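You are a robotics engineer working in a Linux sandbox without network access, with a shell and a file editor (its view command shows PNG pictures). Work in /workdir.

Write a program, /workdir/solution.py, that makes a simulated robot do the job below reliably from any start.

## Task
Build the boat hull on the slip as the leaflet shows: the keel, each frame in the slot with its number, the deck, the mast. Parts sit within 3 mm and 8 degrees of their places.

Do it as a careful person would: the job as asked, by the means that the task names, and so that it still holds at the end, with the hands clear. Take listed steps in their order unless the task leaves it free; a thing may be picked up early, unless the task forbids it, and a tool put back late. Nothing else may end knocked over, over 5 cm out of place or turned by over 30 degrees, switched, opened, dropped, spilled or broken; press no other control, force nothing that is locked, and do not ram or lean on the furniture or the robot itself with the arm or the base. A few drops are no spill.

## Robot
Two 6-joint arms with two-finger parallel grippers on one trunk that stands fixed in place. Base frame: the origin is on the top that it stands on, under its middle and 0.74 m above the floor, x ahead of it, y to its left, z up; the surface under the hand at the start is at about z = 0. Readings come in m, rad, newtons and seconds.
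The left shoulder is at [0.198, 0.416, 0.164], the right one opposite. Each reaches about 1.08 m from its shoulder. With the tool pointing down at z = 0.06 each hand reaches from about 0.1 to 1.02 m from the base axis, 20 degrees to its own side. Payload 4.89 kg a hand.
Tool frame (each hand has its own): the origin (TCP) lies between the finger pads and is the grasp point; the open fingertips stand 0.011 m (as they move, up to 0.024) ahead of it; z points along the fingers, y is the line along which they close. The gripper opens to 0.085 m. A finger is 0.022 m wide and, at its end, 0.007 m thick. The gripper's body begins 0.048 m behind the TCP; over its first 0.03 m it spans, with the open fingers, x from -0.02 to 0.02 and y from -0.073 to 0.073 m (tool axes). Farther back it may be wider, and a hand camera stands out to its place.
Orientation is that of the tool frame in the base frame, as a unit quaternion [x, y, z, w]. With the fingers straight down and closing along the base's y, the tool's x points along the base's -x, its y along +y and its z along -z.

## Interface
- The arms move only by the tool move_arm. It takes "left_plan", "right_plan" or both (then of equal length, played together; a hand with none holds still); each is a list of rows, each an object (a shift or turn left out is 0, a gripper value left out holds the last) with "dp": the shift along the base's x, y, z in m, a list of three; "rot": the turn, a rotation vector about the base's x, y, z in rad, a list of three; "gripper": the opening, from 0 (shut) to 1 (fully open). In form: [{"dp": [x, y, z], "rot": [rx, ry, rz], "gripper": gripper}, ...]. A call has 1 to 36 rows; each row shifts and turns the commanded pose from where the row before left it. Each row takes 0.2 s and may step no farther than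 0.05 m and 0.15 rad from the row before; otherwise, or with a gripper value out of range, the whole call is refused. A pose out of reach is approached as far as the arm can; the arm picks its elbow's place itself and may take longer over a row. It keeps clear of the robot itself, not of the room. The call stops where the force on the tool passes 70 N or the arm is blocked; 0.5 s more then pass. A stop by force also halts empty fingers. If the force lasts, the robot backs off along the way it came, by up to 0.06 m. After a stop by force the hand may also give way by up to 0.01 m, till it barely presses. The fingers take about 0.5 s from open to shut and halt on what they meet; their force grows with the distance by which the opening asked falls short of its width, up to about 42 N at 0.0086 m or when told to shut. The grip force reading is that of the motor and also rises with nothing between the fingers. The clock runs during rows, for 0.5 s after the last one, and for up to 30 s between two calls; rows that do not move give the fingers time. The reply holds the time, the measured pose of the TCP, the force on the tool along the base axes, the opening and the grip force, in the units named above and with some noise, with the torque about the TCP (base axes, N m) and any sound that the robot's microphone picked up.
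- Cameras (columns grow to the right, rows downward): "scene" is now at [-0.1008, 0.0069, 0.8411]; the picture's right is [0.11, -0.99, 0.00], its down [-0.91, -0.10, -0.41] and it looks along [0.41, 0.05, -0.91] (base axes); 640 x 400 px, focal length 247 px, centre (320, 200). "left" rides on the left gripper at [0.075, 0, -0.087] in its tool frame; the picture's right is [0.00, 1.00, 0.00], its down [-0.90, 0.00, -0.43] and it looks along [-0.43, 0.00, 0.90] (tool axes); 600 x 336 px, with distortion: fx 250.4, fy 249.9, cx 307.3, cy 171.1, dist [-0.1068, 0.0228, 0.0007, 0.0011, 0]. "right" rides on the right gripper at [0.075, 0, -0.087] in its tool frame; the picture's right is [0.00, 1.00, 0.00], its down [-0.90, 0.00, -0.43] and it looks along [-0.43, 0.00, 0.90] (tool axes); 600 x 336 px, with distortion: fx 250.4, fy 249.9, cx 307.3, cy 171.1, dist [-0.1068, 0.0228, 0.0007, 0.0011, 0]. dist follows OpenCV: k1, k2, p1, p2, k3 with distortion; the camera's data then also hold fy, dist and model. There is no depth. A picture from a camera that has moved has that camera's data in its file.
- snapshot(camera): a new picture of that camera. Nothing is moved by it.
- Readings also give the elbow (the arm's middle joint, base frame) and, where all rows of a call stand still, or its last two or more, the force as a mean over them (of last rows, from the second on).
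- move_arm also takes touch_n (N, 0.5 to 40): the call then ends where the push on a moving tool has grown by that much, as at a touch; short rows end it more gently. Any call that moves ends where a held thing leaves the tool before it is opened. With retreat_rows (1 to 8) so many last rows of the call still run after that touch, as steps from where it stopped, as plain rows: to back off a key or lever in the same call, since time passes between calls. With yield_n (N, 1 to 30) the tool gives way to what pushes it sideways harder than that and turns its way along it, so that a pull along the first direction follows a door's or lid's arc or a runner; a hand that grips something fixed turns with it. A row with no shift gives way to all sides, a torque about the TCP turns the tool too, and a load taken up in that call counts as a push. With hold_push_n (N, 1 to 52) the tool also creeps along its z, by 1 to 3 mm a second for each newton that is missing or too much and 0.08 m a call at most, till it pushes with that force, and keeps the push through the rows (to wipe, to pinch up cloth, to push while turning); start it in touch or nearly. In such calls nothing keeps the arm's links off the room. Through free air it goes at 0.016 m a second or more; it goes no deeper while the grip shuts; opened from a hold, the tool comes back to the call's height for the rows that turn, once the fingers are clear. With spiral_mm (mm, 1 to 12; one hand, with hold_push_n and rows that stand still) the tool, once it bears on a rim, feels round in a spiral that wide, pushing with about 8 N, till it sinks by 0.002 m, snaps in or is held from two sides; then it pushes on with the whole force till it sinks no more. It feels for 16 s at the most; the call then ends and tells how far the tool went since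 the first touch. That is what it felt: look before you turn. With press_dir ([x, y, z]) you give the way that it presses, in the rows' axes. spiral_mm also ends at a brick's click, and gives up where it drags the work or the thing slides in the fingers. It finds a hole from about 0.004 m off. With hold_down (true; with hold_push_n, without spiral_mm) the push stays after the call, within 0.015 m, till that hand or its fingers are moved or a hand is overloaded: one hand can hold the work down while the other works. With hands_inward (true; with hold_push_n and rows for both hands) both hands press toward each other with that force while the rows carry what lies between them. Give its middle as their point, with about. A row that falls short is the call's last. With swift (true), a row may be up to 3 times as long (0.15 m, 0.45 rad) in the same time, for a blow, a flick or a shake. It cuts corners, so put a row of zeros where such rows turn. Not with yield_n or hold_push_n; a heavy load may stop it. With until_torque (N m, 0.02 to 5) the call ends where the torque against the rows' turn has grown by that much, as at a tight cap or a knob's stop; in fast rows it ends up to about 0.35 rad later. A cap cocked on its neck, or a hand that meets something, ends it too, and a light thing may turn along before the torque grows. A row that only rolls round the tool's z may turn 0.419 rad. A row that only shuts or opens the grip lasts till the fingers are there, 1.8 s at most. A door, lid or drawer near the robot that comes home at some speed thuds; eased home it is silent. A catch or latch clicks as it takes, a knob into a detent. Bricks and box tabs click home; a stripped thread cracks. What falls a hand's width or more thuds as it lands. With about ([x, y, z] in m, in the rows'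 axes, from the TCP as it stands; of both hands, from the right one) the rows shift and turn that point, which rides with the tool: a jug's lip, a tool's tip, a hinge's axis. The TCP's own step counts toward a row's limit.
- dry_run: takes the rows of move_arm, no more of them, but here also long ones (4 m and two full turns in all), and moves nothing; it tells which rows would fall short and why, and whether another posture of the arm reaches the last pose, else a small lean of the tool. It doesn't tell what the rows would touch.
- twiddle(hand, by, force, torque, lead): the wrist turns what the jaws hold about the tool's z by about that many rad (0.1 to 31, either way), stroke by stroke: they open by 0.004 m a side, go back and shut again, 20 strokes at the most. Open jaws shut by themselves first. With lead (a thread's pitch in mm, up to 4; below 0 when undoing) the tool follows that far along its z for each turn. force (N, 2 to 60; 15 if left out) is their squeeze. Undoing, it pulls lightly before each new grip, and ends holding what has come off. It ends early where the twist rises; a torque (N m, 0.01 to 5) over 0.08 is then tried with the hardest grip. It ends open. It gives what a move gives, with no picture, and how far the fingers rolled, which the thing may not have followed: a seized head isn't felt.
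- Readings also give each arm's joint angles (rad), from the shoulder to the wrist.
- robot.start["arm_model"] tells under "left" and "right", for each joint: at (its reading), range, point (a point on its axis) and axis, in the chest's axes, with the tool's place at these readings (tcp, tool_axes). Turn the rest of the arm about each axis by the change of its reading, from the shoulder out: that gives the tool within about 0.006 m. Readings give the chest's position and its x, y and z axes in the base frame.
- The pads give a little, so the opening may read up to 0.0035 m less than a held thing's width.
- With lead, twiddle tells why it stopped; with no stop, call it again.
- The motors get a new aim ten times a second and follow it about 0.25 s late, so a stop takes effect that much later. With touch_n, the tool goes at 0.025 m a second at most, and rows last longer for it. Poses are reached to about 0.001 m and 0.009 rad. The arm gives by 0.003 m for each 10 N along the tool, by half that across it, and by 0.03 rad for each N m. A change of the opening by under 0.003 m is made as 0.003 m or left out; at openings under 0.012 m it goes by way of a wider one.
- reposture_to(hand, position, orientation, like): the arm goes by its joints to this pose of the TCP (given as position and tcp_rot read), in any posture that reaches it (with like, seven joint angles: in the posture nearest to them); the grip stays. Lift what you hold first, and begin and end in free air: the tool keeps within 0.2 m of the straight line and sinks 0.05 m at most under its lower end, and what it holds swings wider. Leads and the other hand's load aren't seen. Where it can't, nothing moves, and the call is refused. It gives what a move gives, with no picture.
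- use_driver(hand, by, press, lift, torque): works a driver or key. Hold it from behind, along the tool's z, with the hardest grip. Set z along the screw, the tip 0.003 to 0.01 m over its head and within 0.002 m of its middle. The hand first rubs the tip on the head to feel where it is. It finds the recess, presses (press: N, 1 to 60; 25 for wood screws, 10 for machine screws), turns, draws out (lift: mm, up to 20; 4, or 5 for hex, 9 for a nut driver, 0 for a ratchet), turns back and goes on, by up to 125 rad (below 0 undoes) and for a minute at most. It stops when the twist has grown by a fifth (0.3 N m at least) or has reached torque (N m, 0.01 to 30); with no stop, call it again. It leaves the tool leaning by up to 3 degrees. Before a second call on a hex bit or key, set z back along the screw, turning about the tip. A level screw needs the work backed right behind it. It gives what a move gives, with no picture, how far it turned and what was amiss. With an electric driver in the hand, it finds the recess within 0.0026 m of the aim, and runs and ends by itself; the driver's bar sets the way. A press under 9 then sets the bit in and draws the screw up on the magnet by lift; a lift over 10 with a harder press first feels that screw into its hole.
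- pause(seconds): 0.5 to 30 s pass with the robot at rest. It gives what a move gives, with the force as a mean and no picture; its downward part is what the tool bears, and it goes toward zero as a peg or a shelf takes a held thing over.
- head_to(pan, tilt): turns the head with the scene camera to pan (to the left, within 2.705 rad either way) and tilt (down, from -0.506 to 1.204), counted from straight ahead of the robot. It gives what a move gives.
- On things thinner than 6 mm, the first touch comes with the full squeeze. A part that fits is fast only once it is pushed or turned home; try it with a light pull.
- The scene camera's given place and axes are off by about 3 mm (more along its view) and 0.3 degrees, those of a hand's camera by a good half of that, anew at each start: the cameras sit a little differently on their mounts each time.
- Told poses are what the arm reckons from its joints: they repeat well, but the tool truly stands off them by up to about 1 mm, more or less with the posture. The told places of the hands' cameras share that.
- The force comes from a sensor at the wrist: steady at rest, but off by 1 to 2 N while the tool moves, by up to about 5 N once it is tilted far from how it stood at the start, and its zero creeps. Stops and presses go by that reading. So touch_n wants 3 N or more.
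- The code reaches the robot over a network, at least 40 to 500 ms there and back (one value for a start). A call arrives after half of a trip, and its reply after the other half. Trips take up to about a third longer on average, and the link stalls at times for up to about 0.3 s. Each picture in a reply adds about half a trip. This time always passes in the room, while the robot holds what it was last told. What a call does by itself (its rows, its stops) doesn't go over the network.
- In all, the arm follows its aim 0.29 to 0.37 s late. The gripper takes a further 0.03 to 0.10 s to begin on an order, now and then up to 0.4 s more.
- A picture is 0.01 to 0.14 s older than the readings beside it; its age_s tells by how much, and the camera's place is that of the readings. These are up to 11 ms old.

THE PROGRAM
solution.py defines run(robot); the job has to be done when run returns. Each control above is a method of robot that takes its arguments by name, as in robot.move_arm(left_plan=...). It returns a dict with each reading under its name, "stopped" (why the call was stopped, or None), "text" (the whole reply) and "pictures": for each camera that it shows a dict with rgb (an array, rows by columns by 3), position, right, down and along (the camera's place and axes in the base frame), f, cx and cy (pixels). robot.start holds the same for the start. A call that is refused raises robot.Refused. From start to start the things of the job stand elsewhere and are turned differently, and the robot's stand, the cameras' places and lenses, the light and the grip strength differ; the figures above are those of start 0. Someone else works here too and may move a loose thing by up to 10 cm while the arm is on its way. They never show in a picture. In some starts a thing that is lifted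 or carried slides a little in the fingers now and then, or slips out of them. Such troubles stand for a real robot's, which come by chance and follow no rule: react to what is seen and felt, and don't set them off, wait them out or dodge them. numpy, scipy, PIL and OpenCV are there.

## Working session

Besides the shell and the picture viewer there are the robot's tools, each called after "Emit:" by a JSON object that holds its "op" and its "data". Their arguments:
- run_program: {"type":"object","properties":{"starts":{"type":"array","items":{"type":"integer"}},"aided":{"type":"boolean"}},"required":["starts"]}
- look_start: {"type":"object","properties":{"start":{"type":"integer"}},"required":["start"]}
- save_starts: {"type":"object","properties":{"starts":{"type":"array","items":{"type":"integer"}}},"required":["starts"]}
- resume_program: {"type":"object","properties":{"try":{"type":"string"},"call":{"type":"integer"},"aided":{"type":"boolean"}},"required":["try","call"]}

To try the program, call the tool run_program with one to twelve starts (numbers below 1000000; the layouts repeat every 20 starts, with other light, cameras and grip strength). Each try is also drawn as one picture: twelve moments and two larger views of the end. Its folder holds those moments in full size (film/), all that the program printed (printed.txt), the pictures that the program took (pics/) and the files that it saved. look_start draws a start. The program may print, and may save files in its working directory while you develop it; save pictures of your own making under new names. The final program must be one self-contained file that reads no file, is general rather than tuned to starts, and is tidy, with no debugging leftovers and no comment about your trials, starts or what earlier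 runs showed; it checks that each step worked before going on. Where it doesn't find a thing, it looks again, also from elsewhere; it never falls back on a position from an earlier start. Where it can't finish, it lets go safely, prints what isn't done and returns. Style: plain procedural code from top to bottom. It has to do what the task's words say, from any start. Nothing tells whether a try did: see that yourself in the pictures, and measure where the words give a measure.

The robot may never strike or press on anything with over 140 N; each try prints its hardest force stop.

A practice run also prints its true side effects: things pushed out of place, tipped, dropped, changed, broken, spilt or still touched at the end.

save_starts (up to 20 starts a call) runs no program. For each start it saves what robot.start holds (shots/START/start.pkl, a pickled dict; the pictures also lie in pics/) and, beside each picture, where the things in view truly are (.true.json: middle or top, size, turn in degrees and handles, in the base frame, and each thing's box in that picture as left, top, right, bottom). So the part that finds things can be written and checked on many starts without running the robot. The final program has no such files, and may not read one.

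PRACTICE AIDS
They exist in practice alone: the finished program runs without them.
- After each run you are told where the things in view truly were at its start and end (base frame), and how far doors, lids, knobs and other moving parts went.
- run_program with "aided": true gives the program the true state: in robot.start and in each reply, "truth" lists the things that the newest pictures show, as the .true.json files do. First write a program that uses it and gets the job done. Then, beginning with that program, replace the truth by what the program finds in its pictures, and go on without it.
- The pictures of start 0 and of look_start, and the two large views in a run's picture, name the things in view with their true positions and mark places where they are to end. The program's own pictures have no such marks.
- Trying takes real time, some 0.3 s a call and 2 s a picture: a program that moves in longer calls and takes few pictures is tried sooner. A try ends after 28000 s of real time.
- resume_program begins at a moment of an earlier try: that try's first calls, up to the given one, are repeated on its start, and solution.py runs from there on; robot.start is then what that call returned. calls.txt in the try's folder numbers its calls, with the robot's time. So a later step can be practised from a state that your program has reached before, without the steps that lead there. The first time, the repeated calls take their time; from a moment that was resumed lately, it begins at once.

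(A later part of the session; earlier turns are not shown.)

```bash
cd /workdir; cat src/a_shapes.py; cat src/b_vision.py
```

```text
"""Builds the boat hull on its slip: the keel, the five frames, the deck and the mast.

Every thing is found by fitting a model of its shape to the hand cameras' pictures. One hand carries a part while
the other watches, so that the part is measured against its seat just before it goes in, and again afterwards.
"""
import itertools

import cv2
import numpy as np
from scipy.spatial import cKDTree
from scipy.spatial.transform import Rotation

MM = 0.001
DEG = np.pi / 180
HANDS = ("left", "right")
OTHER = {"left": "right", "right": "left"}
SIDE = {"left": 1, "right": -1}
UP = np.array([0.0, 0.0, 1.0])
RANDOM = np.random.default_rng(0)
inv = np.linalg.inv


# ---------------------------------------------------------------- poses (4 x 4 matrices)

def rigid(rotation, position):
    matrix = np.eye(4)
    matrix[:3, :3] = rotation
    matrix[:3, 3] = position
    return matrix


def pose(x=0.0, y=0.0, z=0.0, yaw=0.0, pitch=0.0, roll=0.0):
    return rigid(Rotation.from_euler("ZYX", [yaw, pitch, roll]).as_matrix(), [x, y, z])


def twist(step):
    """The pose that a shift and a rotation vector make."""
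    return rigid(Rotation.from_rotvec(step[3:]).as_matrix(), step[:3])


def untwist(matrix):
    return np.r_[matrix[:3, 3], Rotation.from_matrix(matrix[:3, :3]).as_rotvec()]


def shifted(matrix, shift):
    return rigid(matrix[:3, :3], matrix[:3, 3] + shift)


def apply(matrix, points):
    return np.asarray(points) @ matrix[:3, :3].T + matrix[:3, 3]


def unit(vectors):
    return vectors / (np.linalg.norm(vectors, axis=-1, keepdims=True) + 1e-12)


def dot(a, b):
    return (a * b).sum(-1)


# ---------------------------------------------------------------- shapes (measures in mm)

def loft(base, top, wood=True):
    """A solid between two polygons with equally many corners."""
    base, top = np.array(base, float) * MM, np.array(top, float) * MM
    if np.cross(base, np.roll(base, -1, 0)).sum(0) @ (top - base).mean(0) < 0:
        base, top = base[::-1], top[::-1]
    return [(base, top, wood)]


def prism(outline, axis, low, high, wood=True):
    outline = np.array(outline, float)
    return loft(np.insert(outline, axis, low, 1), np.insert(outline, axis, high, 1), wood)


def rectangle(x0, x1, y0, y1, z):
    return [(x0, y0, z), (x1, y0, z), (x1, y1, z), (x0, y1, z)]


def block(x0, x1, y0, y1, z0, z1, wood=True):
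    return loft(rectangle(x0, x1, y0, y1, z0), rectangle(x0, x1, y0, y1, z1), wood)


def ring(radius, z, x=0.0):
    return [(x + radius * np.cos(a), radius * np.sin(a), z) for a in np.arange(12) * np.pi / 6]


def mirrored(half):
    return half + [(-x, z) for x, z in half[::-1]]


def mesh(solids):
    """The faces of these solids, and their edges, each with the two faces that meet there."""
    faces, edges, meeting, solid_of, wood_of = [], [], [], [], []
    for number, (base, top, wood) in enumerate(solids):
        count, first = len(base), len(faces)
        faces += [base[::-1], top]
        for i in range(count):
            j, side = (i + 1) % count, first + 2 + i
            faces.append(np.array([base[i], base[j], top[j], top[i]]))
            edges += [(base[i], base[j]), (top[j], top[i]), (base[j], top[j])]
            meeting += [(side, first), (side, first + 1), (side, first + 2 + j)]
        solid_of += [number] * (count + 2)
        wood_of += [wood] * (count + 2)
    normals = unit(np.array([np.cross(face - face[0], np.roll(face, -1, 0) - face[0]).sum(0) for face in faces]))
    return {"faces": faces, "normal": normals, "corner": np.array([face[0] for face in faces]),
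            "edges": np.array(edges), "meeting": np.array(meeting), "solid": np.array(solid_of),
            "wood": np.array(wood_of)}


def make_shape(solids, halo, spacing=5 * MM):
    """A mesh with a cloud of points on its surface, and a halo of points that lie just outside its outline."""
    shape = mesh(solids)
    cloud = [np.linspace(a, b, 2 + int(np.linalg.norm(b - a) / spacing))[:-1] for a, b in shape["edges"]]
    for face, normal in zip(shape["faces"], shape["normal"]):
        u = unit(face[1] - face[0])
        plane = np.array([u, np.cross(normal, u)])
        flat = ((face - face[0]) @ plane.T).astype(np.float32)
        spans = [np.arange(low + spacing / 2, high, spacing) for low, high in zip(flat.min(0), flat.max(0))]
        inside = [p for p in itertools.product(*spans) if cv2.pointPolygonTest(flat, tuple(map(float, p)), False) > 0]
        cloud.append(face[0] + np.reshape(inside, (-1, 2)) @ plane)
    cloud = np.vstack(cloud)
    shape["cloud"] = cloud[np.unique(np.round(cloud / (0.6 * spacing)), axis=0, return_index=True)[1]]
    shape["middle"] = (cloud.min(0) + cloud.max(0)) / 2
    halo = np.array(halo, float) * MM
    shape["halo"] = np.vstack([np.linspace(a, b, 2 + int(np.linalg.norm(b - a) / spacing))
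                               for a, b in zip(halo, np.roll(halo, -1, 0))])
    return shape


SLOT_X = (79, 35, -9, -53, -97)
FRAME_WIDTH = (52, 80, 100, 90, 66)
FRAMES = tuple("frame %d" % number for number in range(1, 6))
PARTS = ("keel",) + FRAMES + ("deck", "mast")
TAB_X = (-135, 121)
MAST_X = 13
RACK_PITCH = 46


def keel_shape():
    outline = [(-145, 0), (-145, 76), (-125, 76), (-121, 56)]
    for x in SLOT_X[::-1]:
        outline += [(x - 4.75, 56), (x - 3.3, 54), (x - 3.3, 36), (x + 3.3, 36), (x + 3.3, 54), (x + 4.75, 56)]
    outline += [(103, 56), (107, 76), (145, 76), (135.5, 50.6), (120.7, 27.2), (100.4, 9), (75, 0.4), (60, 0)]
    solids = prism(outline, 1, -3, 3) + block(MAST_X - 10, MAST_X + 10, -10, 10, 28.5, 56)
    for x in TAB_X:
        solids += block(x - 6, x + 6, -3, 3, 76, 81)
        solids += loft(rectangle(x - 6, x + 6, -3, 3, 81), rectangle(x - 3.6, x + 3.6, -1.3, 1.3, 85))
    halo = [(-152, -7), (-152, 90), (-118, 90), (-114, 64), (96, 64), (100, 90), (154, 90), (130, 20), (80, -7)]
    return make_shape(solids, np.insert(halo, 1, 0, 1))


def frame_shape(width):
    heights = (60, 47, 34, 23, 14, 7, 2.5, 0.6, 0)
    shares = (1, 0.983, 0.947, 0.885, 0.81, 0.71, 0.6, 0.47, 0.25)
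    half = [(share * width / 2, z) for share, z in zip(shares, heights)] + [(4.75, 0), (3.3, 2), (3.3, 20)]
    halo = mirrored([(width / 2 + 5, 66), (width / 2 + 4, 30), (0.35 * width + 4, -5)])
    return make_shape(prism(mirrored(half), 1, -3, 3), np.insert(halo, 1, 0, 1), 4 * MM)


def deck_shape():
    half = list(zip((-149, -125, -100, -75, -55, -35, -15, 5, 25, 50, 80, 110, 143, 149),
                    (22, 29, 36.2, 42.45, 46.65, 49.8, 51.2, 49.6, 45.7, 38.6, 28.7, 17.8, 5.3, 2.7)))
    outline = half + [(x, -y) for x, y in half[::-1]]
    solids = prism(outline, 2, 0, 4) + block(-71, -1.6, -17.3, 17.3, 4, 22, False) + block(-74, 1, -20, 20, 22, 25)
    halo = [(1.05 * x, y + 7 * np.sign(y), 2) for x, y in outline]
    return make_shape(solids, halo)


def mast_shape():
    steps = [ring(radius, z) for radius, z in ((2.4, 0), (5, 5), (5, 92), (3.5, 173), (4.1, 178), (2.4, 182))]
    solids = [solid for low, high in zip(steps, steps[1:]) for solid in loft(low, high)]
    halo = [(0, -11, -8), (0, 11, -8), (0, 11, 190), (0, -11, 190)]
    return make_shape(solids, halo, 4 * MM)


def slip_shape():
    solids = block(-155, 155, -45, 45, 0, 12, False)
    for side in (-1, 1):
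        rail = [(3.15, 12), (18.15, 12), (18.15, 25), (5.2, 25), (3.15, 21.8)]
        solids += prism([(side * y, z) for y, z in rail], 0, -127.7, 79)
    solids += prism([(-152.8, 12), (-140.4, 12), (-140.4, 42.7), (-143.6, 50), (-152.8, 50)], 1, -15, 15)
    solids += prism([(108, 12), (135, 12), (135, 37.2), (125.5, 37.2), (108, 21)], 1, -15, 15)
    return make_shape(solids, rectangle(-165, 165, -55, 55, 0))


def rack_shape():
    solids = block(-65, 65, -120, 120, 0, 8, False)
    for y in RACK_PITCH * np.arange(-2, 3):
        solids += block(-30, 30, y + 3.5, y + 9.6, 8, 32) + block(-30, 30, y - 9.6, y - 3.5, 8, 32)
    return make_shape(solids, rectangle(-75, 75, -130, 130, 0))


def board_shape():
    solids = block(-150, 150, -95, 95, 0, 8, False) + block(-139, -113, -93, -67, 8, 34)
    for x in (-90, 53):
        solids += block(x - 15, x + 15, 69.3, 77.5, 8, 23.7) + block(x - 15, x + 15, 54.5, 62.7, 8, 23.7)
    return make_shape(solids, rectangle(-160, 160, -105, 105, 0), 6 * MM)


SHAPE = {"keel": keel_shape(), "deck": deck_shape(), "mast": mast_shape(), "slip": slip_shape(),
         "rack": rack_shape(), "board": board_shape()}
SHAPE.update({name: frame_shape(width) for name, width in zip(FRAMES, FRAME_WIDTH)})

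# Where the holders of the board and of the rack are, and where each part belongs on the thing that takes it.
HOLDER = {"keel": ("board", pose(1 * MM, 66 * MM, 8 * MM)), "mast": ("board", pose(-126 * MM, -80 * MM, 8 * MM))}
HOLDER.update({name: ("rack", pose(0, RACK_PITCH * MM * (i - 2), 8 * MM)) for i, name in enumerate(FRAMES)})
SEAT = {"keel": ("slip", pose(6 * MM, 0, 12 * MM)), "deck": ("keel", pose(0, 0, 76 * MM)),
        "mast": ("deck", pose(MAST_X * MM, 0, -44 * MM))}
SEAT.update({name: ("keel", pose(x * MM, 0, 16 * MM, np.pi / 2)) for name, x in zip(FRAMES, SLOT_X)})

FULL_GAP = 0.085


def tip_reach(gap):
    """How far the fingertips stand ahead of the TCP at this opening."""
    return np.interp(gap, [0, 0.021, 0.0425, 0.059, 0.0725, 0.085], [0.024, 0.024, 0.022, 0.0192, 0.0155, 0.0107])


def hand_boxes(gap):
    """The hand as boxes in the tool frame: both pads first, then fingers, knuckles, body and camera."""
    g, tip = gap / 2 / MM, tip_reach(gap) / MM
    boxes = []
    for half_width, inner, outer, back, front in ((11, g, g + 7, tip - 38, tip), (11, g + 7, g + 13, tip - 40, tip - 6),
                                                  (19.5, g + 2, g + 31, tip - 60, tip - 39)):
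        boxes += [(-half_width, half_width, inner, outer, back, front),
                  (-half_width, half_width, -outer, -inner, back, front)]
    wide = max(64, g + 32)
    boxes += [(-19.5, 19.5, -wide, wide, -95, min(tip - 60, -45)), (-40, 40, -42, 42, -200, -95),
              (-56, 93, -20, 20, -128, -82)]
    return np.array(boxes, float)


# ---------------------------------------------------------------- pictures

WHERE = {}  # each thing's pose, as far as it is known; a held part has its pose in ARM instead
LOST = {}  # where a part was last known to be, when it is no longer there
ROOM = {"sides": (-0.65, 0.65), "y": np.array([0.0]), "far": np.array([0.8])}  # the free bench, till it is measured
MOUNT = {hand: np.eye(4) for hand in HANDS}  # how each hand's camera truly sits against its told place
TINT = {}  # each camera's colour of the bench
FINE = 2  # models are drawn this many times finer than the pictures


def develop(picture, camera, hands):
    """A picture without distortion, with maps of how surely each pixel shows wood, and the bench."""
    rgb = picture["rgb"].astype(np.float32)
    rows, columns = rgb.shape[:2]
    lens = np.array([[picture["f"], 0, picture["cx"]], [0, picture.get("fy", picture["f"]), picture["cy"]], [0, 0, 1]])
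    size = (columns + 60, rows + 24)
    plain = np.array([[picture["f"], 0, size[0] / 2], [0, picture["f"], size[1] / 2], [0, 0, 1]])
    x, y = cv2.initUndistortRectifyMap(lens, np.array(picture.get("dist", [0.0] * 5)), None, plain, size, cv2.CV_32FC1)
    rgb = np.clip(cv2.remap(rgb, x, y, cv2.INTER_CUBIC, borderMode=cv2.BORDER_REPLICATE), 0, 255)
    tone = np.log(cv2.GaussianBlur(rgb, (0, 0), 0.7) + 6)
    colour = np.dstack([tone[..., 0] - tone[..., 1], tone[..., 1] - tone[..., 2], tone[..., 1]])
    green = colour[colour[..., 0] - 0.35 * colour[..., 1] < -0.2]
    if len(green) > 3000:
        TINT[camera] = np.median(green[green[:, 2] >= np.percentile(green[:, 2], 70)], axis=0)
    red, yellow, bright = np.moveaxis(colour - TINT.get(camera, (-0.23, 0.19, 4.8)), 2, 0)
    glare = np.clip((rgb[..., 0] - 225) / 25, 0, 1)  # where red is cut off, only yellow tells wood from paper
    bench = (0.5 - 0.5 * np.tanh((red - 0.3 * yellow - 0.14) / 0.06)) * (1 - glare)
    woody = (red + 0.5 * yellow + 0.04 * np.minimum(bright, 0) - 0.3) * (1 - glare) + 2 * (yellow + 0.15) * glare
    wood = 0.5 + 0.5 * np.tanh(woody / 0.08)
    axes = Rotation.from_matrix(np.array([picture["right"], picture["down"], picture["along"]]).T).as_matrix()
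    return {"camera": camera, "told": rigid(axes, picture["position"]), "f": picture["f"], "centre": plain[:2, 2],
            "rgb": rgb, "wood": (wood * (1 - bench)).astype(np.float32), "bench": bench.astype(np.float32),
            "valid": (x > 1) & (x < columns - 2) & (y > 1) & (y < rows - 2), "hands": hands, "nudge": np.eye(4),
            "nearest": 0.02}


def eye(view):
    return view["told"] @ MOUNT.get(view["camera"], np.eye(4)) @ view["nudge"]


def pixels(view, points):
    """Where points, given in the camera's frame, show in the picture."""
    return view["f"] * points[..., :2] / np.maximum(points[..., 2:], 1e-3) + view["centre"]


def read(image, places, scale=1):
    """The image's values at these places of the picture; beyond it, those at its border."""
    at = ((places + 0.5) * scale).astype(int)
    return image[np.clip(at[..., 1], 0, image.shape[0] - 1), np.clip(at[..., 0], 0, image.shape[1] - 1)]


def draw(view, world):
    """What the camera would see of the world and the hands: depth and face at each pixel, and each face's data."""
    meshes = [(name, SHAPE[name], place) for name, place in world.items()]
    for hand, (tool, gap) in view["hands"].items():
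        boxes = hand_boxes(gap)[:7 if hand == view["camera"] else None] + 0.7 * np.array([-1, 1] * 3)
        meshes.append((hand, mesh([solid for box in boxes for solid in block(*box, wood=False)]), tool))
    height, width = FINE * np.array(view["valid"].shape)
    depth, label = np.full((height, width), 9, np.float32), np.zeros((height, width), np.int32)
    across = (((np.arange(width) + 0.5) / FINE - 0.5 - view["centre"][0]) / view["f"]).astype(np.float32)
    down = (((np.arange(height) + 0.5) / FINE - 0.5 - view["centre"][1]) / view["f"]).astype(np.float32)
    first, normals, levels, solids, wood = {}, [np.zeros((1, 3))], [[9]], [[-1]], [[False]]
    for name, shape, place in meshes:
        relative = inv(eye(view)) @ place
        first[name] = sum(map(len, solids))
        normals.append(shape["normal"] @ relative[:3, :3].T)
        solids.append(shape["solid"] + first[name])
        wood.append(shape["wood"])
        levels.append(dot(normals[-1], apply(relative, shape["corner"])))
        for face in np.nonzero(levels[-1] < 0)[0]:
            corners = apply(relative, shape["faces"][face])
            outline = (pixels(view, corners) + 0.5) * FINE - 0.5
            x0, y0 = np.maximum(outline.min(0), 0).astype(int)
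            x1, y1 = np.minimum(outline.max(0) + 2, (width, height)).astype(int)
            if x0 >= x1 or y0 >= y1 or corners[:, 2].min() < 0.005:
                continue
            covered = np.zeros((y1 - y0, x1 - x0), np.uint8)
            cv2.fillPoly(covered, [np.round((outline - (x0, y0)) * 16).astype(np.int32)], 1, shift=4)
< truncated lines 312-377 >
...awn to the edges near them."""
    jacobian, suits = (np.vstack([mark[part] for mark in marks]) for part in (1, 4))
    owner = np.concatenate([np.full(len(mark[4]), [mark[0] in body[0] for body in bodies].index(True)) for mark in marks])
    some = np.concatenate([RANDOM.permutation(np.nonzero(owner == index)[0])[:450] for index in set(owner)])
    jacobian, suits, spread = jacobian[some].reshape(len(some), -1), suits[some], spreads.ravel()
    middle, rows = suits.shape[1] // 2, np.arange(len(some))
    offsets, lure = STEP * np.arange(-middle, middle + 1), np.maximum(suits, 0) ** 3
    stiffness = 0.5 / spread ** 2
    width = 1 / np.sqrt(1 / spread ** 2 + (jacobian ** 2).sum(0) / (jacobian != 0).sum(0).clip(1) / (0.5 * offsets[-1]) ** 2)
    steps = RANDOM.normal(size=(240, len(spread))) * spread * np.linspace(0, 1.2, 240)[:, None]
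    for shrink in (1, 1, 0.8, 0.6, 0.4, 0):
        for blur in (1.2 + 0.12 * offsets[-1] * shrink, 1.5, 1.0):
            mass, moment = (cv2.GaussianBlur(table, (2 * middle + 1, 1), blur / STEP, borderType=cv2.BORDER_CONSTANT)
                            for table in (lure, lure * offsets))
            pull = np.pad(moment - mass * offsets, ((0, 0), (1, 1)))
            give = inv(jacobian.T @ (0.5 * mass.max(1)[:, None] * jacobian) + np.diag(stiffness))
            for _ in range(3):
                columns = np.clip(np.round(steps @ jacobian.T / STEP).astype(int) + middle + 1, 0, 2 * middle + 2)
                steps += (pull[rows, columns] @ jacobian - (1 - 0.8 * shrink) * stiffness * (steps + done.ravel())) @ give
        columns = np.clip(np.round(steps @ jacobian.T / STEP).astype(int) + middle + 1, 0, 2 * middle + 2)
        gains = np.pad(suits, ((0, 0), (1, 1)), constant_values=0.1)[rows, columns].sum(1)
        best = steps[np.argsort(0.8 * (((steps + done.ravel()) / spread) ** 2).sum(1) - gains)[:12]]
        stirred = np.repeat(RANDOM.uniform(size=(84, len(spreads))) < 0.5, 6, 1)
        steps = np.vstack([best, np.repeat(best, 7, 0) + stirred * RANDOM.normal(size=stirred.shape) * width * shrink])
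    return best[0].reshape(done.shape)


def nearest_peak(slope, strength):
    """The offset of the strongest edge near the middle of each row, and how far to trust it."""
    middle, rows = slope.shape[1] // 2, np.arange(len(slope))
    peaks = (slope[:, 1:-1] >= slope[:, :-2]) & (slope[:, 1:-1] > slope[:, 2:])
    near = np.exp(-2 * (np.arange(1 - middle, middle) / middle) ** 2)
    column = (peaks * np.sqrt(slope[:, 1:-1]) * near).argmax(1) + 1
    before, top, after = (slope[rows, column + shift] for shift in (-1, 0, 1))
    fraction = np.clip(0.5 * (before - after) / np.minimum(before - 2 * top + after, -1e-6), -0.5, 0.5)
    return (column - middle + fraction) * STEP, peaks.any(1) * strength[rows, column]


def spread_of(shift, turn):
    """How unsure a pose is: mm along and degrees about each of its axes."""
    return np.r_[np.ones(3) * shift * MM, np.ones(3) * turn * DEG]


NUDGE = spread_of(1, 0.15)  # how far a camera may be from its told place, in any one posture of the arm


def edge_marks(views, world, bodies, pivots, reach):
    """For each thing in each view: its name, how its edge points move with every unknown, and the contrast there."""
    marks = []
    for number, view in enumerate(views):
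        drawing = draw(view, world)
        for name in dict.fromkeys(name for body in bodies for name in body[0]):
            points, out, border = visible_edges(view, drawing, name, world[name])
            if len(points):
                pull = leverage(view, points, out)
                jacobian = np.zeros((len(points), len(bodies) + len(views) + 2, 6))
                for index, pivot in enumerate(pivots):
                    to_pivot = inv(pivot) @ eye(view)
                    push = pull @ to_pivot[:3, :3].T * (name in bodies[index][0])
                    jacobian[:, index] = np.c_[push, np.cross(apply(to_pivot, points), push)]
                jacobian[:, len(bodies) + number] = -np.c_[pull, np.cross(points, pull)]
                jacobian[:, HANDS.index(view["camera"]) - 2] = jacobian[:, len(bodies) + number]
                marks.append((name, jacobian, *across_edges(view, pixels(view, points), out, border, reach)))
    return marks


def fine_step(marks, done, spreads, reach):
    """The small change of all unknowns together that puts the edge points on the nearest edges."""
    jacobian, slope, strength = (np.vstack([mark[part] for mark in marks]) for part in (1, 2, 3))
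    jacobian = jacobian.reshape(len(jacobian), -1)
    offsets, trust = nearest_peak(slope, strength)
    step, stiffness = np.zeros(done.size), spreads.ravel() ** -2
    for _ in range(6):
        weights = trust / (1 + ((offsets - jacobian @ step) / (0.4 * reach)) ** 2) ** 2
        step = np.linalg.solve(jacobian.T @ (jacobian * weights[:, None]) + np.diag(stiffness),
                               jacobian.T @ (weights * offsets) - stiffness * done.ravel())
    return step.reshape(done.shape)


def fit(views, world, bodies, sweeps=(14, 6), calibrate=False):
    """Moves each body, a tuple (names, pivot, spread), till its edges lie on the pictures' edges.

    A body whose things are also in an earlier one is the play that they have on it. Each camera may be off a little.
    Returns the new world, and for each name how well it fits (about 1 at best) and on how many points.
    """
    views, start, world = [dict(view) for view in views], world, dict(world)
    loose = spread_of((1.7, 1.7, 2.5), 0.2) if calibrate else spread_of(0.01, 0.001)
    spreads = np.array([body[2] for body in bodies] + [NUDGE] * len(views) + [loose] * 2)
    done, mounts = np.zeros_like(spreads), dict(MOUNT)
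    for reach in sweeps + (3, 2.5, 2, 1):
        pivots = [body[1] @ pose(*step[:3]) for body, step in zip(bodies, done)]
        marks = edge_marks(views, world, bodies, pivots, reach)
        if reach == 1 or not marks:
            break
        done += coarse_step(marks, bodies, done, spreads) if reach in sweeps else fine_step(marks, done, spreads, reach)
        world = dict(start)
        for (names, pivot, _), step in reversed(list(zip(bodies, done))):
            world.update({name: pivot @ twist(step) @ inv(pivot) @ world[name] for name in names})
        for view, step in zip(views, done[len(bodies):]):
            view["nudge"] = twist(step)
        if calibrate:
            MOUNT.update({hand: mounts[hand] @ twist(step) for hand, step in zip(HANDS, done[-2:])})
    quality = {}
    for name in {name for body in bodies for name in body[0]}:
        suits = np.concatenate([[]] + [mark[4][:, 1:-1].max(1) for mark in marks if mark[0] == name])
        quality[name] = (suits.sum() / (len(suits) + 10), len(suits))
    return world, quality


# ---------------------------------------------------------------- searching the pictures for a thing

def over_free_bench(view):
    """Which pixels look toward the free part of the bench."""
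    rows, columns = np.indices(view["valid"].shape)
    rays = np.dstack([columns - view["centre"][0], rows - view["centre"][1], np.full(rows.shape, view["f"])])
    rays, origin = rays @ eye(view)[:3, :3].T, eye(view)[:3, 3]
    x, y, _ = np.moveaxis(origin + rays * origin[2] / np.maximum(-rays[..., 2:], 1e-6), 2, 0)
    return (x < np.interp(y, ROOM["y"], ROOM["far"]) + 0.005) & (y > ROOM["sides"][0]) & (y < ROOM["sides"][1])


def evidence(view, world):
    """Maps that speak for (+1) or against (-1) wood that no known thing accounts for, and the bare bench; and one that
    only speaks for such wood."""
    drawing = draw(view, world)
    faces = drawing["face"][::FINE, ::FINE]
    widen = np.ones((5, 5), np.uint8)
    known = (cv2.dilate(drawing["wood"][faces].astype(np.uint8), widen) > 0) | ~over_free_bench(view)
    hand = faces >= min(drawing["first"][hand] for hand in view["hands"])
    seen = view["valid"] & ~hand
    seen[[0, -1]] = seen[:, [0, -1]] = False
    red = cv2.blur(view["rgb"][..., 0], (3, 3))
    glare, lit = np.interp(red, (230, 245), (-1, 0.5)), np.interp(red, (25, 65), (0, 1))
    wood = np.minimum(np.maximum(2 * view["wood"] - 1, glare), lit * ~known)
    return (np.dstack([wood, 2 * view["bench"] - 1, np.maximum(wood, 0)]) * seen[..., None]).astype(np.float32)


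def novelty(views, maps, world, name):
    """The share of what the cameras see of a thing that shows wood which nothing else accounts for."""
    shown = []
    for view, image in zip(views, maps):
        drawing = draw(view, world)
        face = drawing["face"][::FINE, ::FINE] - drawing["first"][name]
        shown.append(image[(face >= 0) & (face < len(SHAPE[name]["faces"])) & view["valid"], 2])
    return np.concatenate(shown).sum() / (sum(map(len, shown)) + 50)


def probes(names, places):
    """Points that tell whether these things are there, and how each counts the maps of evidence."""
    first = SHAPE[names[0]]
    cloud = np.vstack([apply(place, SHAPE[name]["cloud"]) for name, place in zip(names, places)])
    if names[0] in PARTS:
        groups = [(cloud, 110, (0.5, 0, 0.5)), (first["halo"], 60, (0, 0, -1))]
    else:
        top = first["faces"][1][0, 2]
        plate, above = cloud[np.abs(cloud[:, 2] - top) < 1e-4], cloud[cloud[:, 2] > top + 6 * MM]
        plate = plate[cKDTree(above[:, :2]).query(plate[:, :2])[0] > 10 * MM]
        groups = [(above, 70, (0.5, 0, 0)), (plate, 70, (-0.15, -0.45, 0)), (first["halo"], 50, (0, 0.5, 0))]
    points = np.vstack([group[RANDOM.choice(len(group), count)] for group, count, _ in groups])
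    return points, np.vstack([np.tile(weights, (count, 1)) / count for _, count, weights in groups])


def support(views, maps, poses, points, weights):
    """How well the maps bear out the probe points, for each of many poses."""
    points = np.c_[points, np.ones(len(points))].astype(np.float32)
    total = np.zeros(len(poses))
    for view, image in zip(views, maps):
        relative = (inv(eye(view)) @ poses)[:, :3].astype(np.float32)
        for begin in range(0, len(poses), 2000):
            seen = (relative[begin:begin + 2000].reshape(-1, 4) @ points.T).reshape(-1, 3, len(points))
            scale = np.float32(view["f"]) / np.maximum(seen[:, 2], np.float32(0.01))
            x, y = (seen[:, axis] * scale + np.float32(view["centre"][axis]) for axis in (0, 1))
            values = cv2.remap(image, np.clip(x, -9, 999), np.clip(y, -9, 999), cv2.INTER_LINEAR)
            total[begin:begin + 2000] += values.reshape(len(values), -1) @ weights.ravel().astype(np.float32)
    return total


def many_poses(rotations, positions):
    poses = np.tile(np.eye(4), (len(positions), 1, 1))
    poses[:, :3, :3], poses[:, :3, 3] = rotations, positions
    return poses


def above_bench(name, poses):
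    """The poses, raised where they would have the thing reach into the bench."""
    lowest = (poses[:, 2, :3] @ SHAPE[name]["edges"][:, 0].T).min(1) + poses[:, 2, 3]
    poses[:, 2, 3] -= np.minimum(lowest, 0)
    return poses


def fittest(scores, positions, count):
    """The indices of the best scores: of the best overall, and of the best in each of many patches of the bench."""
    order = np.argsort(-scores)
    patches, ranks = np.floor(positions[order, :2] / 0.15) @ (1, 100), np.zeros(len(order))
    for patch in np.unique(patches):
        ranks[patches == patch] = np.arange((patches == patch).sum())
    return order[(np.arange(len(order)) < 0.7 * count) | (ranks < count / 16)][:2 * count]


def seeds(name, views, maps, zone, standing, count=20000):
    """Random poses of the thing where the maps leave room for it; standing is its height if it stands upright."""
    spots = RANDOM.uniform((*zone[0], 0), (*zone[1], 0.2 if standing is None else 0.03), (120000, 3))
    spots[:, 2] *= RANDOM.uniform(size=len(spots))
    weights = np.array([(0.5, 0, 0.5) if name in PARTS else (1, -0.5, 0)])
    merit = support(views, maps, many_poses(np.eye(3), spots), np.zeros((1, 3)), weights)
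    spots = spots[RANDOM.choice(fittest(merit, spots, 300 if standing is None else 8000), count)]
    yaws = Rotation.from_rotvec(np.outer(RANDOM.uniform(-np.pi, np.pi, count), UP))
    cloud = SHAPE[name]["cloud"]
    if standing is not None:
        spots -= yaws.apply(0.5 * cloud[RANDOM.choice(len(cloud), count)])
        spots[:, 2] = standing
        return many_poses(yaws.as_matrix(), spots)
    rolls = RANDOM.choice([0, 0, 0, 0, 2] if name == "deck" else [0, 1, 1, -1, -1], count) * np.pi / 2
    tilts = RANDOM.normal(size=(count, 3)) * RANDOM.choice([0.03, 0.1, 0.3, 0.8], (count, 1))
    turns = yaws * Rotation.from_rotvec(tilts) * Rotation.from_rotvec(np.outer(rolls, (1, 0, 0)))
    return above_bench(name, many_poses(turns.as_matrix(), spots - turns.apply(cloud[RANDOM.choice(len(cloud), count)])))


def search(names, places, views, maps, zone, standing=None):
    """The likeliest few poses of a thing (the first of names; the others ride on it at places) within the zone."""
    name = names[0]
    points, weights = probes(names, places)
    middle = SHAPE[name]["middle"]
    free = np.ones(6) if standing is None else np.array([1, 1, 0, 0, 0, 1])
    poses = seeds(name, views, maps, zone, standing)
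    scores = support(views, maps, poses, points, weights)
    for round_, shrink in enumerate(np.geomspace(1, 0.1, 24)):
        kept = fittest(scores, poses[:, :3] @ np.r_[middle, 1], max(40, 300 - 25 * round_))
        poses, scores = np.repeat(poses[kept], 12, 0), np.repeat(scores[kept], 12)
        steps = RANDOM.normal(size=(len(poses), 6)) * free * shrink * ([0.015] * 3 + [0.25] * 3)
        steps *= (RANDOM.uniform(size=steps.shape) < 0.6) * (np.arange(len(poses)) % 12 > 0)[:, None]
        turned = Rotation.from_rotvec(steps[:, 3:]).as_matrix() @ poses[:, :3, :3]
        poses = many_poses(turned, poses[:, :3, 3] + (poses[:, :3, :3] - turned) @ middle + steps[:, :3])
        scores = support(views, maps, above_bench(name, poses), points, weights)
        winners = scores.reshape(-1, 12).argmax(1) + np.arange(0, len(poses), 12)
        poses, scores = poses[winners], scores[winners]
    found = []
    for share, apart, most in ((0.6, 0.012, 5), (0.25, 0.1, 8)):
        for index in np.argsort(-scores):
            if len(found) < most and scores[index] > share * scores.max():
                found += [poses[index]] if all(misfit(name, poses[index], other) > apart for other in found) else []
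    return found


def likenesses(name):
    """The turns after which the thing looks and serves the same."""
    count = 12 if name == "mast" else 2 if name in FRAMES + ("rack",) else 1
    return [pose(yaw=2 * np.pi * i / count) for i in range(count)]


def misfit(name, one, other):
    """The farthest that a corner of the thing lies from where it would in the other pose."""
    corners = SHAPE[name]["edges"][:, 0]
    return min(np.linalg.norm(apply(one @ turn, corners) - apply(other, corners), axis=1).max()
               for turn in likenesses(name))
```

```bash
cd /workdir; sed -n 76,150p src/b_vision.py
```

```text
            x1, y1 = np.minimum(outline.max(0) + 2, (width, height)).astype(int)
            if x0 >= x1 or y0 >= y1 or corners[:, 2].min() < 0.005:
                continue
            covered = np.zeros((y1 - y0, x1 - x0), np.uint8)
            cv2.fillPoly(covered, [np.round((outline - (x0, y0)) * 16).astype(np.int32)], 1, shift=4)
            nx, ny, nz = normals[-1][face].astype(np.float32)
            slant = np.minimum(nx * across[None, x0:x1] + ny * down[y0:y1, None] + nz, np.float32(-1e-4))
            z = np.clip(np.float32(levels[-1][face]) / slant, corners[:, 2].min(), corners[:, 2].max())
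            nearer = (covered > 0) & (z < depth[y0:y1, x0:x1])
            depth[y0:y1, x0:x1][nearer] = z[nearer]
            label[y0:y1, x0:x1][nearer] = first[name] + face
    return {"depth": depth, "face": label, "first": first, "normal": np.vstack(normals),
            "level": np.concatenate(levels), "solid": np.concatenate(solids), "wood": np.concatenate(wood)}


# ---------------------------------------------------------------- fitting models to the pictures' edges

STEP = 0.5  # pixels between two readings across an edge


def visible_edges(view, drawing, name, place):
    """Points along the thing's visible edges (camera frame), the way out across each, and which part wood from none."""
    shape, relative = SHAPE[name], inv(eye(view)) @ place
    normals = shape["normal"] @ relative[:3, :3].T
    front = (dot(normals, apply(relative, shape["corner"])) < 0)[shape["meeting"]]
    sharp = dot(*normals[shape["meeting"].T]) < 0.8
    ends = apply(relative, shape["edges"])
    run = np.diff(pixels(view, ends), axis=1)[:, 0]
    wanted = np.where(front.all(1), sharp, front.any(1)) & (ends[..., 2].min(1) > 0.02)
    counts = np.where(wanted, np.minimum(np.linalg.norm(run, axis=1) / 3 + 0.3, 100), 0).astype(int)
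    edge = np.repeat(np.arange(len(ends)), counts)
    share = (np.arange(len(edge)) - np.repeat(np.cumsum(counts) - counts, counts) + 0.5) / counts[edge]
    points = ends[edge, 0] + share[:, None] * (ends[edge, 1] - ends[edge, 0])
    out = unit(run[edge, ::-1] * (-1, 1)) * np.where(front[edge, :1], 1, -1)
    pair = np.where(front[edge, :1], shape["meeting"][edge], shape["meeting"][edge, ::-1]) + drawing["first"][name]
    at, z = pixels(view, points), points[:, 2]
    inner, outer, beyond = (read(drawing["face"], at + far * out, FINE) for far in (-1.2, 1.2, 3.5))
    inner_z, outer_z = (read(drawing["depth"], at + far * out, FINE) for far in (-1.2, 1.2))
    own = (drawing["solid"][inner] == drawing["solid"][pair[:, 0]]) & (np.abs(inner_z - z) < 0.08 * z)
    apart = np.abs(dot(drawing["normal"][outer], points) - drawing["level"][outer]) > 1.5 * MM
    apart |= dot(drawing["normal"][inner], drawing["normal"][outer]) < 0.8
    outline = own & apart & (outer_z > 0.985 * z) & (outer != inner)
    crease = (inner == pair[:, 0]) & (outer == pair[:, 1])
    keep = np.where(front[edge].all(1), crease, outline) & (z > view["nearest"])
    keep &= read(view["valid"], at + 4 * out) & read(view["valid"], at - 4 * out)
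    border = drawing["wood"][inner] & ~drawing["wood"][outer] & ~drawing["wood"][beyond]
    return points[keep], out[keep], border[keep]


def across_edges(view, at, out, border, reach):
    """The contrast across each edge at offsets up to reach, and how well each offset would suit the model."""
    offsets = np.arange(-reach - 3, reach + 3.1, STEP)
    colour, wood = 0, 0
    for aside in (-1, 0, 1):
        xy = (at[:, None] + offsets[:, None] * out[:, None] + aside * out[:, None, ::-1] * (1, -1)).astype(np.float32)
        colour = colour + cv2.remap(view["rgb"], xy, None, cv2.INTER_CUBIC, borderMode=cv2.BORDER_REPLICATE) / 3
        wood = wood + cv2.remap(view["wood"], xy, None, cv2.INTER_LINEAR, borderMode=cv2.BORDER_REPLICATE) / 3
    slope = np.linalg.norm(colour[:, 8:-4] - colour[:, 4:-8], axis=2)
    contrast = slope / (np.linalg.norm(colour[:, 6:-6], axis=2) + 60)
    strength = contrast ** 2 / (contrast ** 2 + 0.09 ** 2)
    fall = (wood[:, :-12] + wood[:, 2:-10] - wood[:, 12:] - wood[:, 10:-2]) / 2
    return slope, strength, np.where(border[:, None], 0.6 * strength + 0.7 * fall, strength)


def leverage(view, points, out):
    """How many pixels each edge point moves across its edge for each metre that it moves along the camera's axes."""
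    return view["f"] / points[:, 2:] * np.c_[out, -dot(out, points[:, :2]) / points[:, 2]]


def coarse_step(marks, bodies, done, spreads):
    """The change of all unknowns that suits the edges best: many guesses are each drawn to the edges near them."""
    jacobian, suits = (np.vstack([mark[part] for mark in marks]) for part in (1, 4))
    owner = np.concatenate([np.full(len(mark[4]), [mark[0] in body[0] for body in bodies].index(True)) for mark in marks])
    some = np.concatenate([RANDOM.permutation(np.nonzero(owner == index)[0])[:450] for index in set(owner)])
    jacobian, suits, spread = jacobian[some].reshape(len(some), -1), suits[some], spreads.ravel()
```

```bash
cd /workdir; cat src/c_motion.py
```

```text
# ---------------------------------------------------------------- the arms' reach, and what is in their way

ARM = {hand: {"tool": np.eye(4), "gap": FULL_GAP, "part": None, "hold": None} for hand in HANDS}
SHELF = 0.72  # the arms stay lower than this, under the wall shelf
DOWN = pose(pitch=np.pi)
WRIST_BACK, WRIST_ASIDE, WRIST_LINK = 0.242, 0.134, 0.1
UPPER_ARM, FOREARM, SHOULDER_HEIGHT = 0.425, 0.392, 0.164
HAND_BALLS = [(0, 0, -0.267), (0, 0, -0.19), (0, 0, -0.14), (0.06, 0, -0.105), (-0.02, 0, -0.105), (0, 0.03, -0.06),
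              (0, -0.03, -0.06), (0, 0, -0.01)]
RADII = np.repeat([0.07, 0.06, 0.055, 0.04, 0.047, 0.04, 0.047, 0.045, 0.04], [2, 3, 11, 9, 2, 5, 1, 2, 5])
HOUSING = 0.082  # things that stand on the bench are kept this far from the axis of the shoulder
SHOULDER, UPPER, LIMB, GRIPPER = slice(2, 5), slice(0, 14), slice(0, 34), slice(31, None)  # parts of the row of balls
CAMERA = pose(0.075, 0, -0.087, pitch=-0.443)  # on the tool; it looks along its z


def known_world():
    """Every thing's pose, with the parts that the hands hold."""
    world = dict(WHERE)
    world.update({arm["part"]: arm["tool"] @ arm["hold"] for arm in ARM.values() if arm["part"]})
    return world


def arm_axes(hand, heading):
    """The foot of the arm, the way that it points, and the side to which its shoulder and wrist stand out."""
    ahead = np.array([np.cos(heading), np.sin(heading), 0])
    return np.array([0.06, 0.42 * SIDE[hand], 0]), ahead, SIDE[hand] * np.cross(ahead, UP)


def posture(hand, tool):
    """The tool's pose in the arm's own terms: heading, radius, height, pitch, lean and roll."""
    x, y, _ = apply(tool, (0, 0, -WRIST_BACK)) - arm_axes(hand, 0)[0]
    radius = np.sqrt(max(x * x + y * y - WRIST_ASIDE ** 2, 0))
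    heading = np.arctan2(y, x) + SIDE[hand] * np.arctan2(WRIST_ASIDE, radius)
    turn = (pose(yaw=-heading) @ tool @ DOWN)[:3, :3]
    return np.array([heading, radius, tool[2, 3], np.arctan2(turn[0, 2], turn[2, 2]),
                     np.arcsin(np.clip(-turn[1, 2], -1, 1)), np.arctan2(turn[1, 0], turn[1, 1])])


def tool_at(hand, state):
    foot, ahead, aside = arm_axes(hand, state[0])
    tool = pose(yaw=state[0], pitch=state[3], roll=state[4]) @ pose(yaw=state[5]) @ DOWN
    tool[:3, 3] = foot + state[1] * ahead + WRIST_ASIDE * aside + WRIST_BACK * tool[:3, 2]
    tool[2, 3] = state[2]
    return tool


def links(hand, tool):
    """The middles of the balls that make up the arm and the hand, and the posture; None where it is out of reach."""
    state = posture(hand, tool)
    foot, ahead, aside = arm_axes(hand, state[0])
    wrist = apply(tool, (0, 0, -WRIST_BACK))
    bend = wrist - WRIST_LINK * (np.cos(state[3]) * ahead - np.sin(state[3]) * UP)
    shoulder = foot + SHOULDER_HEIGHT * UP
    out, up = (bend - shoulder) @ ahead, (bend - shoulder) @ UP
    span = np.hypot(out, up)
    if not 0.13 < span < 0.8 or state[1] < 0.03 or abs(state[4]) > 1.2 or abs(state[5]) > 2.95 or abs(state[0]) > 2.8:
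        return None
    slope = np.arctan2(up, out) + np.arccos((UPPER_ARM ** 2 + span ** 2 - FOREARM ** 2) / (2 * UPPER_ARM * span))
    elbow = shoulder + UPPER_ARM * (np.cos(slope) * ahead + np.sin(slope) * UP)
    end = shoulder + out * ahead + up * UP
    runs = ((foot + 0.075 * UP, shoulder, 2), (shoulder + 0.05 * aside, shoulder + 0.158 * aside, 3),
            (shoulder + 0.138 * aside, elbow + 0.138 * aside, 9), (elbow + 0.03 * aside, elbow + 0.09 * aside, 2),
            (elbow, end, 9), (end - 0.022 * aside, bend + 0.22 * (bend - wrist), 2), (end + 0.04 * aside, bend, 3),
            ((bend + wrist) / 2, wrist, 2))
    balls = [np.linspace(*run) for run in runs] + [apply(tool, HAND_BALLS)]
    return np.vstack(balls), state


def gaps_between(balls, part, other_balls, other_part):
    """The least distance between a part of one arm and a part of another, or of the same."""
    between = np.linalg.norm(balls[part, None] - other_balls[other_part], axis=2)
    return (between - RADII[part, None] - RADII[other_part]).min()


def strain(hand, tool):
    """How awkward the pose is for the arm: 0 when easy, infinite when out of reach or into the robot itself."""
    arm = links(hand, tool)
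    if arm is None:
        return np.inf
    balls, state = arm
    room = min(gaps_between(balls, GRIPPER, balls, UPPER), (np.linalg.norm(balls[:, :2], axis=1) - RADII).min() - 0.04)
    if room < 0:
        return np.inf
    return 20 * max(0.04 - room, 0) + max(abs(state[5]) - 2.5, 0) + max(abs(state[4]) - 0.8, 0)


def box_corners(boxes):
    return np.array([corner for box in boxes for corner in itertools.product(box[0:2], box[2:4], box[4:6])])


def hand_cloud(gap):
    """Points on the hand's surface, in the tool frame."""
    grids = [np.meshgrid(*[np.linspace(low, high, 2 + int((high - low) / 9)) for low, high in box.reshape(3, 2)])
             for box in hand_boxes(gap)]
    return np.vstack([np.stack(grid, -1).reshape(-1, 3) for grid in grids]) * MM


def distance_to_boxes(points, boxes):
    low, high = boxes[:, 0::2], boxes[:, 1::2]
    points = points[((points > low.min(0) - 0.03) & (points < high.max(0) + 0.03)).all(1)][:, None]
    outside = np.maximum(low - points, points - high)
    return (np.linalg.norm(np.maximum(outside, 0), axis=2) + np.minimum(outside.max(2), 0)).min(initial=0.03)


def padded_boxes(gap):
    """The hand's boxes in m, with some more room round all but the fingers."""
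    boxes = hand_boxes(gap)
    boxes[4:] += np.outer([1.5, 1.5, 3, 5, 5], [-1, 1] * 3)
    return boxes * MM


def obstacles(hand, without=(), other_tool=None, other_hand=True):
    """What this hand and its load must keep clear of: a cloud of points, and the other arm, where it is or will be."""
    other = ARM[OTHER[hand]]
    tool = other["tool"] if other_tool is None else other_tool
    clouds = [apply(place, SHAPE[name]["cloud"]) for name, place in WHERE.items() if name not in without]
    if other_hand:
        clouds += [apply(tool, points) for points in (hand_cloud(other["gap"]), load_of(OTHER[hand])) if points is not None]
    cloud, arm = np.vstack(clouds + [[(0, 0, -1)]]), other_hand and links(OTHER[hand], tool)
    return {"cloud": cloud, "tree": cKDTree(cloud), "arm": arm[0] if arm else np.full((len(RADII), 3), -1.0)}


def room_at(points):
    """How far the points are from the bench top, from its sides, from what stands at its back, and from the shelf."""
    x, y, z = points.T
    back = np.minimum(np.interp(y, ROOM["y"], ROOM["far"]) + 0.7 * z, ROOM["far"].max())
    return np.minimum.reduce([z, SHELF - z, y - ROOM["sides"][0], ROOM["sides"][1] - y, 0.8 * (back - x)])


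def clearance(hand, tool, gap, others, load=None):
    """The least distance, up to 0.03 m, of the hand, its arm and its load (points in the tool frame) from all else."""
    arm = links(hand, tool)
    if arm is None:
        return -1
    balls, boxes = arm[0], padded_boxes(gap)
    corners = apply(tool, box_corners(boxes))
    near = others["cloud"][others["cloud"][:, 2] > corners[:, 2].min() - 0.03]
    to_things = others["tree"].query(balls[LIMB], distance_upper_bound=0.11)[0]
    distances = [distance_to_boxes(apply(inv(tool), near), boxes), room_at(corners).min(),
                 (room_at(balls) - RADII)[LIMB][2:].min() - 0.01,
                 (to_things - RADII[LIMB])[2:].min() - 5 * MM, 5 * (to_things[SHOULDER].min() - HOUSING),
                 gaps_between(balls, LIMB, others["arm"], slice(None)) - 0.015,
                 gaps_between(balls, GRIPPER, others["arm"], LIMB) - 0.015]
    if load is not None:
        points = apply(tool, load)
        distances += [room_at(points).min(), others["tree"].query(points, distance_upper_bound=0.04)[0].min() - 2 * MM]
        for limb, part in ((balls, UPPER), (others["arm"], LIMB)):
            distances.append((np.linalg.norm(points[:, None] - limb[part], axis=2) - RADII[part]).min() - 0.01)
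    return min(distances)


def load_of(hand):
    arm = ARM[hand]
    return apply(arm["hold"], SHAPE[arm["part"]]["cloud"][::3]) if arm["part"] else None


def effort(one, other):
    """The size of a move, in rows at full speed."""
    step = untwist(inv(one) @ other)
    return max(np.linalg.norm(step[:3]) / 0.04, np.linalg.norm(step[3:]) / 0.125)


def path_through(hand, states):
    """Tool poses, about half a row apart, through these postures."""
    path = [tool_at(hand, states[0])]
    for one, other in zip(states, states[1:]):
        count = int(max(2 * effort(tool_at(hand, one), tool_at(hand, other)), 16 * abs(other[5] - one[5]))) + 1
        path += [tool_at(hand, state) for state in np.linspace(one, other, count + 1)[1:]]
    return path


def detour(hand, first, last, free):
    """Postures that lead from first to last by free moves, found by growing a tree from each end; None if none is."""
    trees, scale = ([[first]], [[last]]), np.array([0.4, 1, 1, 0.25, 0.25, 0.12])

    def grow(tree, target, most):
        branch = min(tree, key=lambda each: np.linalg.norm((each[-1] - target) * scale))
        steps = np.linspace(branch[-1], target, 2 + int(np.linalg.norm((branch[-1] - target) * scale) / 0.02))[1:]
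        reached = list(itertools.takewhile(lambda state: free(tool_at(hand, state)), steps[:most]))
        tree += [branch + [state] for state in reached[::-3][::-1]]
        return len(reached) == len(steps)

    for turn in range(700):
        own, other = trees[turn % 2], trees[1 - turn % 2]
        size, target = len(own), first + RANDOM.uniform() * (last - first)
        grow(own, target + RANDOM.normal(size=6) * (0.4, 0.12, 0.1, 0.5, 0.5, 0.9) + (0, 0, 0.05, 0, 0, 0), 6)
        if len(own) > size and grow(other, own[-1][-1], 99):
            states, kept = trees[0][-1] + trees[1][-1][-2::-1], [first]
            while len(states) > 1:
                states = states[next(index for index in range(len(states) - 1, 0, -1) if index == 1
                                     or all(map(free, path_through(hand, [states[0], states[index]])))):]
                kept.append(states[0])
            return kept
    return None


def ways(hand, start, goal, free):
    """Free paths from start to goal: the direct one, ones that rise, swing wide or roll early or late, then others."""
    first, last = posture(hand, start), posture(hand, goal)
    plans = [[first, last]]
    for rise, bulge, rolled in sorted(itertools.product((0, 0.025, 0.05, 0.09, 0.14), (0, 0.07, -0.05), (0.5, 0, 1)),
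                                      key=lambda way: way[0] + 0.6 * abs(way[1]) + 0.05 * abs(way[2] - 0.5)):
        up, down = first.copy(), last.copy()
        up[2] = down[2] = max(first[2], last[2]) + rise
        plans.append([first, up, (up + down) / 2 + (0, bulge, 0, 0, 0, (rolled - 0.5) * (last[5] - first[5])), down, last])
    paths = (path_through(hand, plan) for plan in plans)
    yield from itertools.islice((path for path in paths if all(map(free, RANDOM.permutation(path)))), 3)
    while plan := detour(hand, first, last, free):
        yield path_through(hand, plan)


# ---------------------------------------------------------------- moving

def note(reply):
    for hand, arm in ARM.items():
        arm["tool"] = rigid(Rotation.from_quat(reply[hand + "_tcp_rot"]).as_matrix(), reply[hand + "_position"])
        arm["gap"] = max(reply[hand + "_finger_gap"], 0.0)


def rows_along(path):
    return [{"dp": (other[:3, 3] - one[:3, 3]).tolist(), "rot": untwist(other @ inv(one))[3:].tolist()}
            for one, other in zip(path, path[1:])]


def in_reach(robot, hand, path):
    """Whether the robot itself finds that the hand can follow the path, which begins where the hand is."""
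    picked = np.unique(np.linspace(0, len(path) - 1, 20).round().astype(int))
    try:
        text = robot.dry_run(**{hand + "_plan": rows_along([path[index] for index in picked])})["text"]
    except robot.Refused as refusal:
        log("dry refused", refusal)
        return False
    log("dry", hand, np.round(path[-1][:3, 3], 3), text[:200]) if "fall short" in text else None
    return "fall short" not in text


def play(robot, hand, rows, **options):
    """Runs the rows. Returns whether they all ran, and the part in the hand, if any, is still there."""
    arm, stopped = ARM[hand], None
    for begin in range(0, len(rows), 36):
        try:
            reply = robot.move_arm(**{hand + "_plan": rows[begin:begin + 36]}, **options)
        except robot.Refused as refusal:
            print("A move of the %s hand was refused: %s" % (hand, refusal))
            return False
        note(reply)
        stopped = reply["stopped"]
        if stopped:
            break
    if arm["part"] and (arm["gap"] < 2 * MM or "left the tool" in str(stopped)):
        print("The %s slipped out of the %s hand." % (arm["part"], hand))
        LOST[arm["part"]] = (arm["tool"] @ arm["hold"])[:3, 3]
        arm["part"] = None
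        note(robot.pause(seconds=1))
        return False
    return not stopped


def follow(robot, hand, path, gap=None, speed=1.0, **options):
    """Takes the hand along the path, starting and ending gently."""
    along = np.r_[0, np.cumsum([effort(one, other) + 1e-9 for one, other in zip(path, path[1:])])]
    count = int(along[-1] / speed) + 2 if along[-1] > 0.3 else 1
    pace = np.minimum(np.minimum(np.arange(count), np.arange(count)[::-1]) + 0.5, 1)
    poses = [path[0]]
    for index in np.interp(np.cumsum(pace) / pace.sum() * along[-1], along, np.arange(len(path))):
        before = min(int(index), len(path) - 2)
        poses.append(path[before] @ twist((index - before) * untwist(inv(path[before]) @ path[before + 1])))
    rows = rows_along(poses) + [{}]
    if gap is not None:
        rows[0]["gripper"] = min(gap / FULL_GAP, 1.0)
    return play(robot, hand, rows, **options)


def slide(robot, hand, shift, speed=0.6, **options):
    """Moves the hand in a straight line."""
    tool = ARM[hand]["tool"]
    return follow(robot, hand, [tool, shifted(tool, shift)], speed=speed, **options)


def set_gap(robot, hand, gap):
    return play(robot, hand, [{"gripper": min(gap / FULL_GAP, 1.0)}])


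def find_way(robot, hand, goal, gap, margin):
    """A path to the goal that keeps the margin, or less of it near its ends. None where there is none."""
    start, others, load = ARM[hand]["tool"], obstacles(hand), load_of(hand)
    ends = [(tool, clearance(hand, tool, gap, others, load)) for tool in (start, goal)]

    def free(tool):
        wanted = min(margin, *(room + 6 * MM * effort(tool, end) for end, room in ends)) - 2 * MM
        return strain(hand, tool) < np.inf and clearance(hand, tool, gap, others, load) >= wanted

    way = next((path for path in itertools.islice(ways(hand, start, goal, free), 6) if in_reach(robot, hand, path)), None)
    log("no way", hand, np.round(goal[:3, 3], 3), "start room %.3f goal room %.3f" % (ends[0][1], ends[1][1])) if not way else None
    return way


def travel(robot, hand, goal, gap=None, margin=0.015):
    """Takes the hand to the goal; where it meets something, it goes back a little. Returns whether it got there."""
    arm, part = ARM[hand], ARM[hand]["part"]
    path = find_way(robot, hand, goal, max(arm["gap"], gap or 0), margin)
    if path and follow(robot, hand, path, gap):
        return effort(arm["tool"], goal) < 0.25
    if path and arm["part"] == part:
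        reached = int(np.argmin([effort(arm["tool"], tool) for tool in path]))
        follow(robot, hand, [arm["tool"]] + path[max(reached - 4, 0):reached + 1][::-1], speed=0.5)
    return False


def park(robot, hand):
    """Takes an empty hand out of the way, high over its own side; not so far while unseen things may meet its shoulder."""
    others = obstacles(hand)
    for x, y, z in ((0.4, 0.36 if WHERE else 0.29, 0.33), (0.4, 0.3, 0.33), (0.42, 0.24, 0.35), (0.45, 0.18, 0.36)):
        goal = pose(x, y * SIDE[hand], z, pitch=0.3) @ DOWN
        if clearance(hand, goal, FULL_GAP, others) > 0.018 and (
                effort(ARM[hand]["tool"], goal) < 0.25 or travel(robot, hand, goal, FULL_GAP)):
            return True
    return False
```

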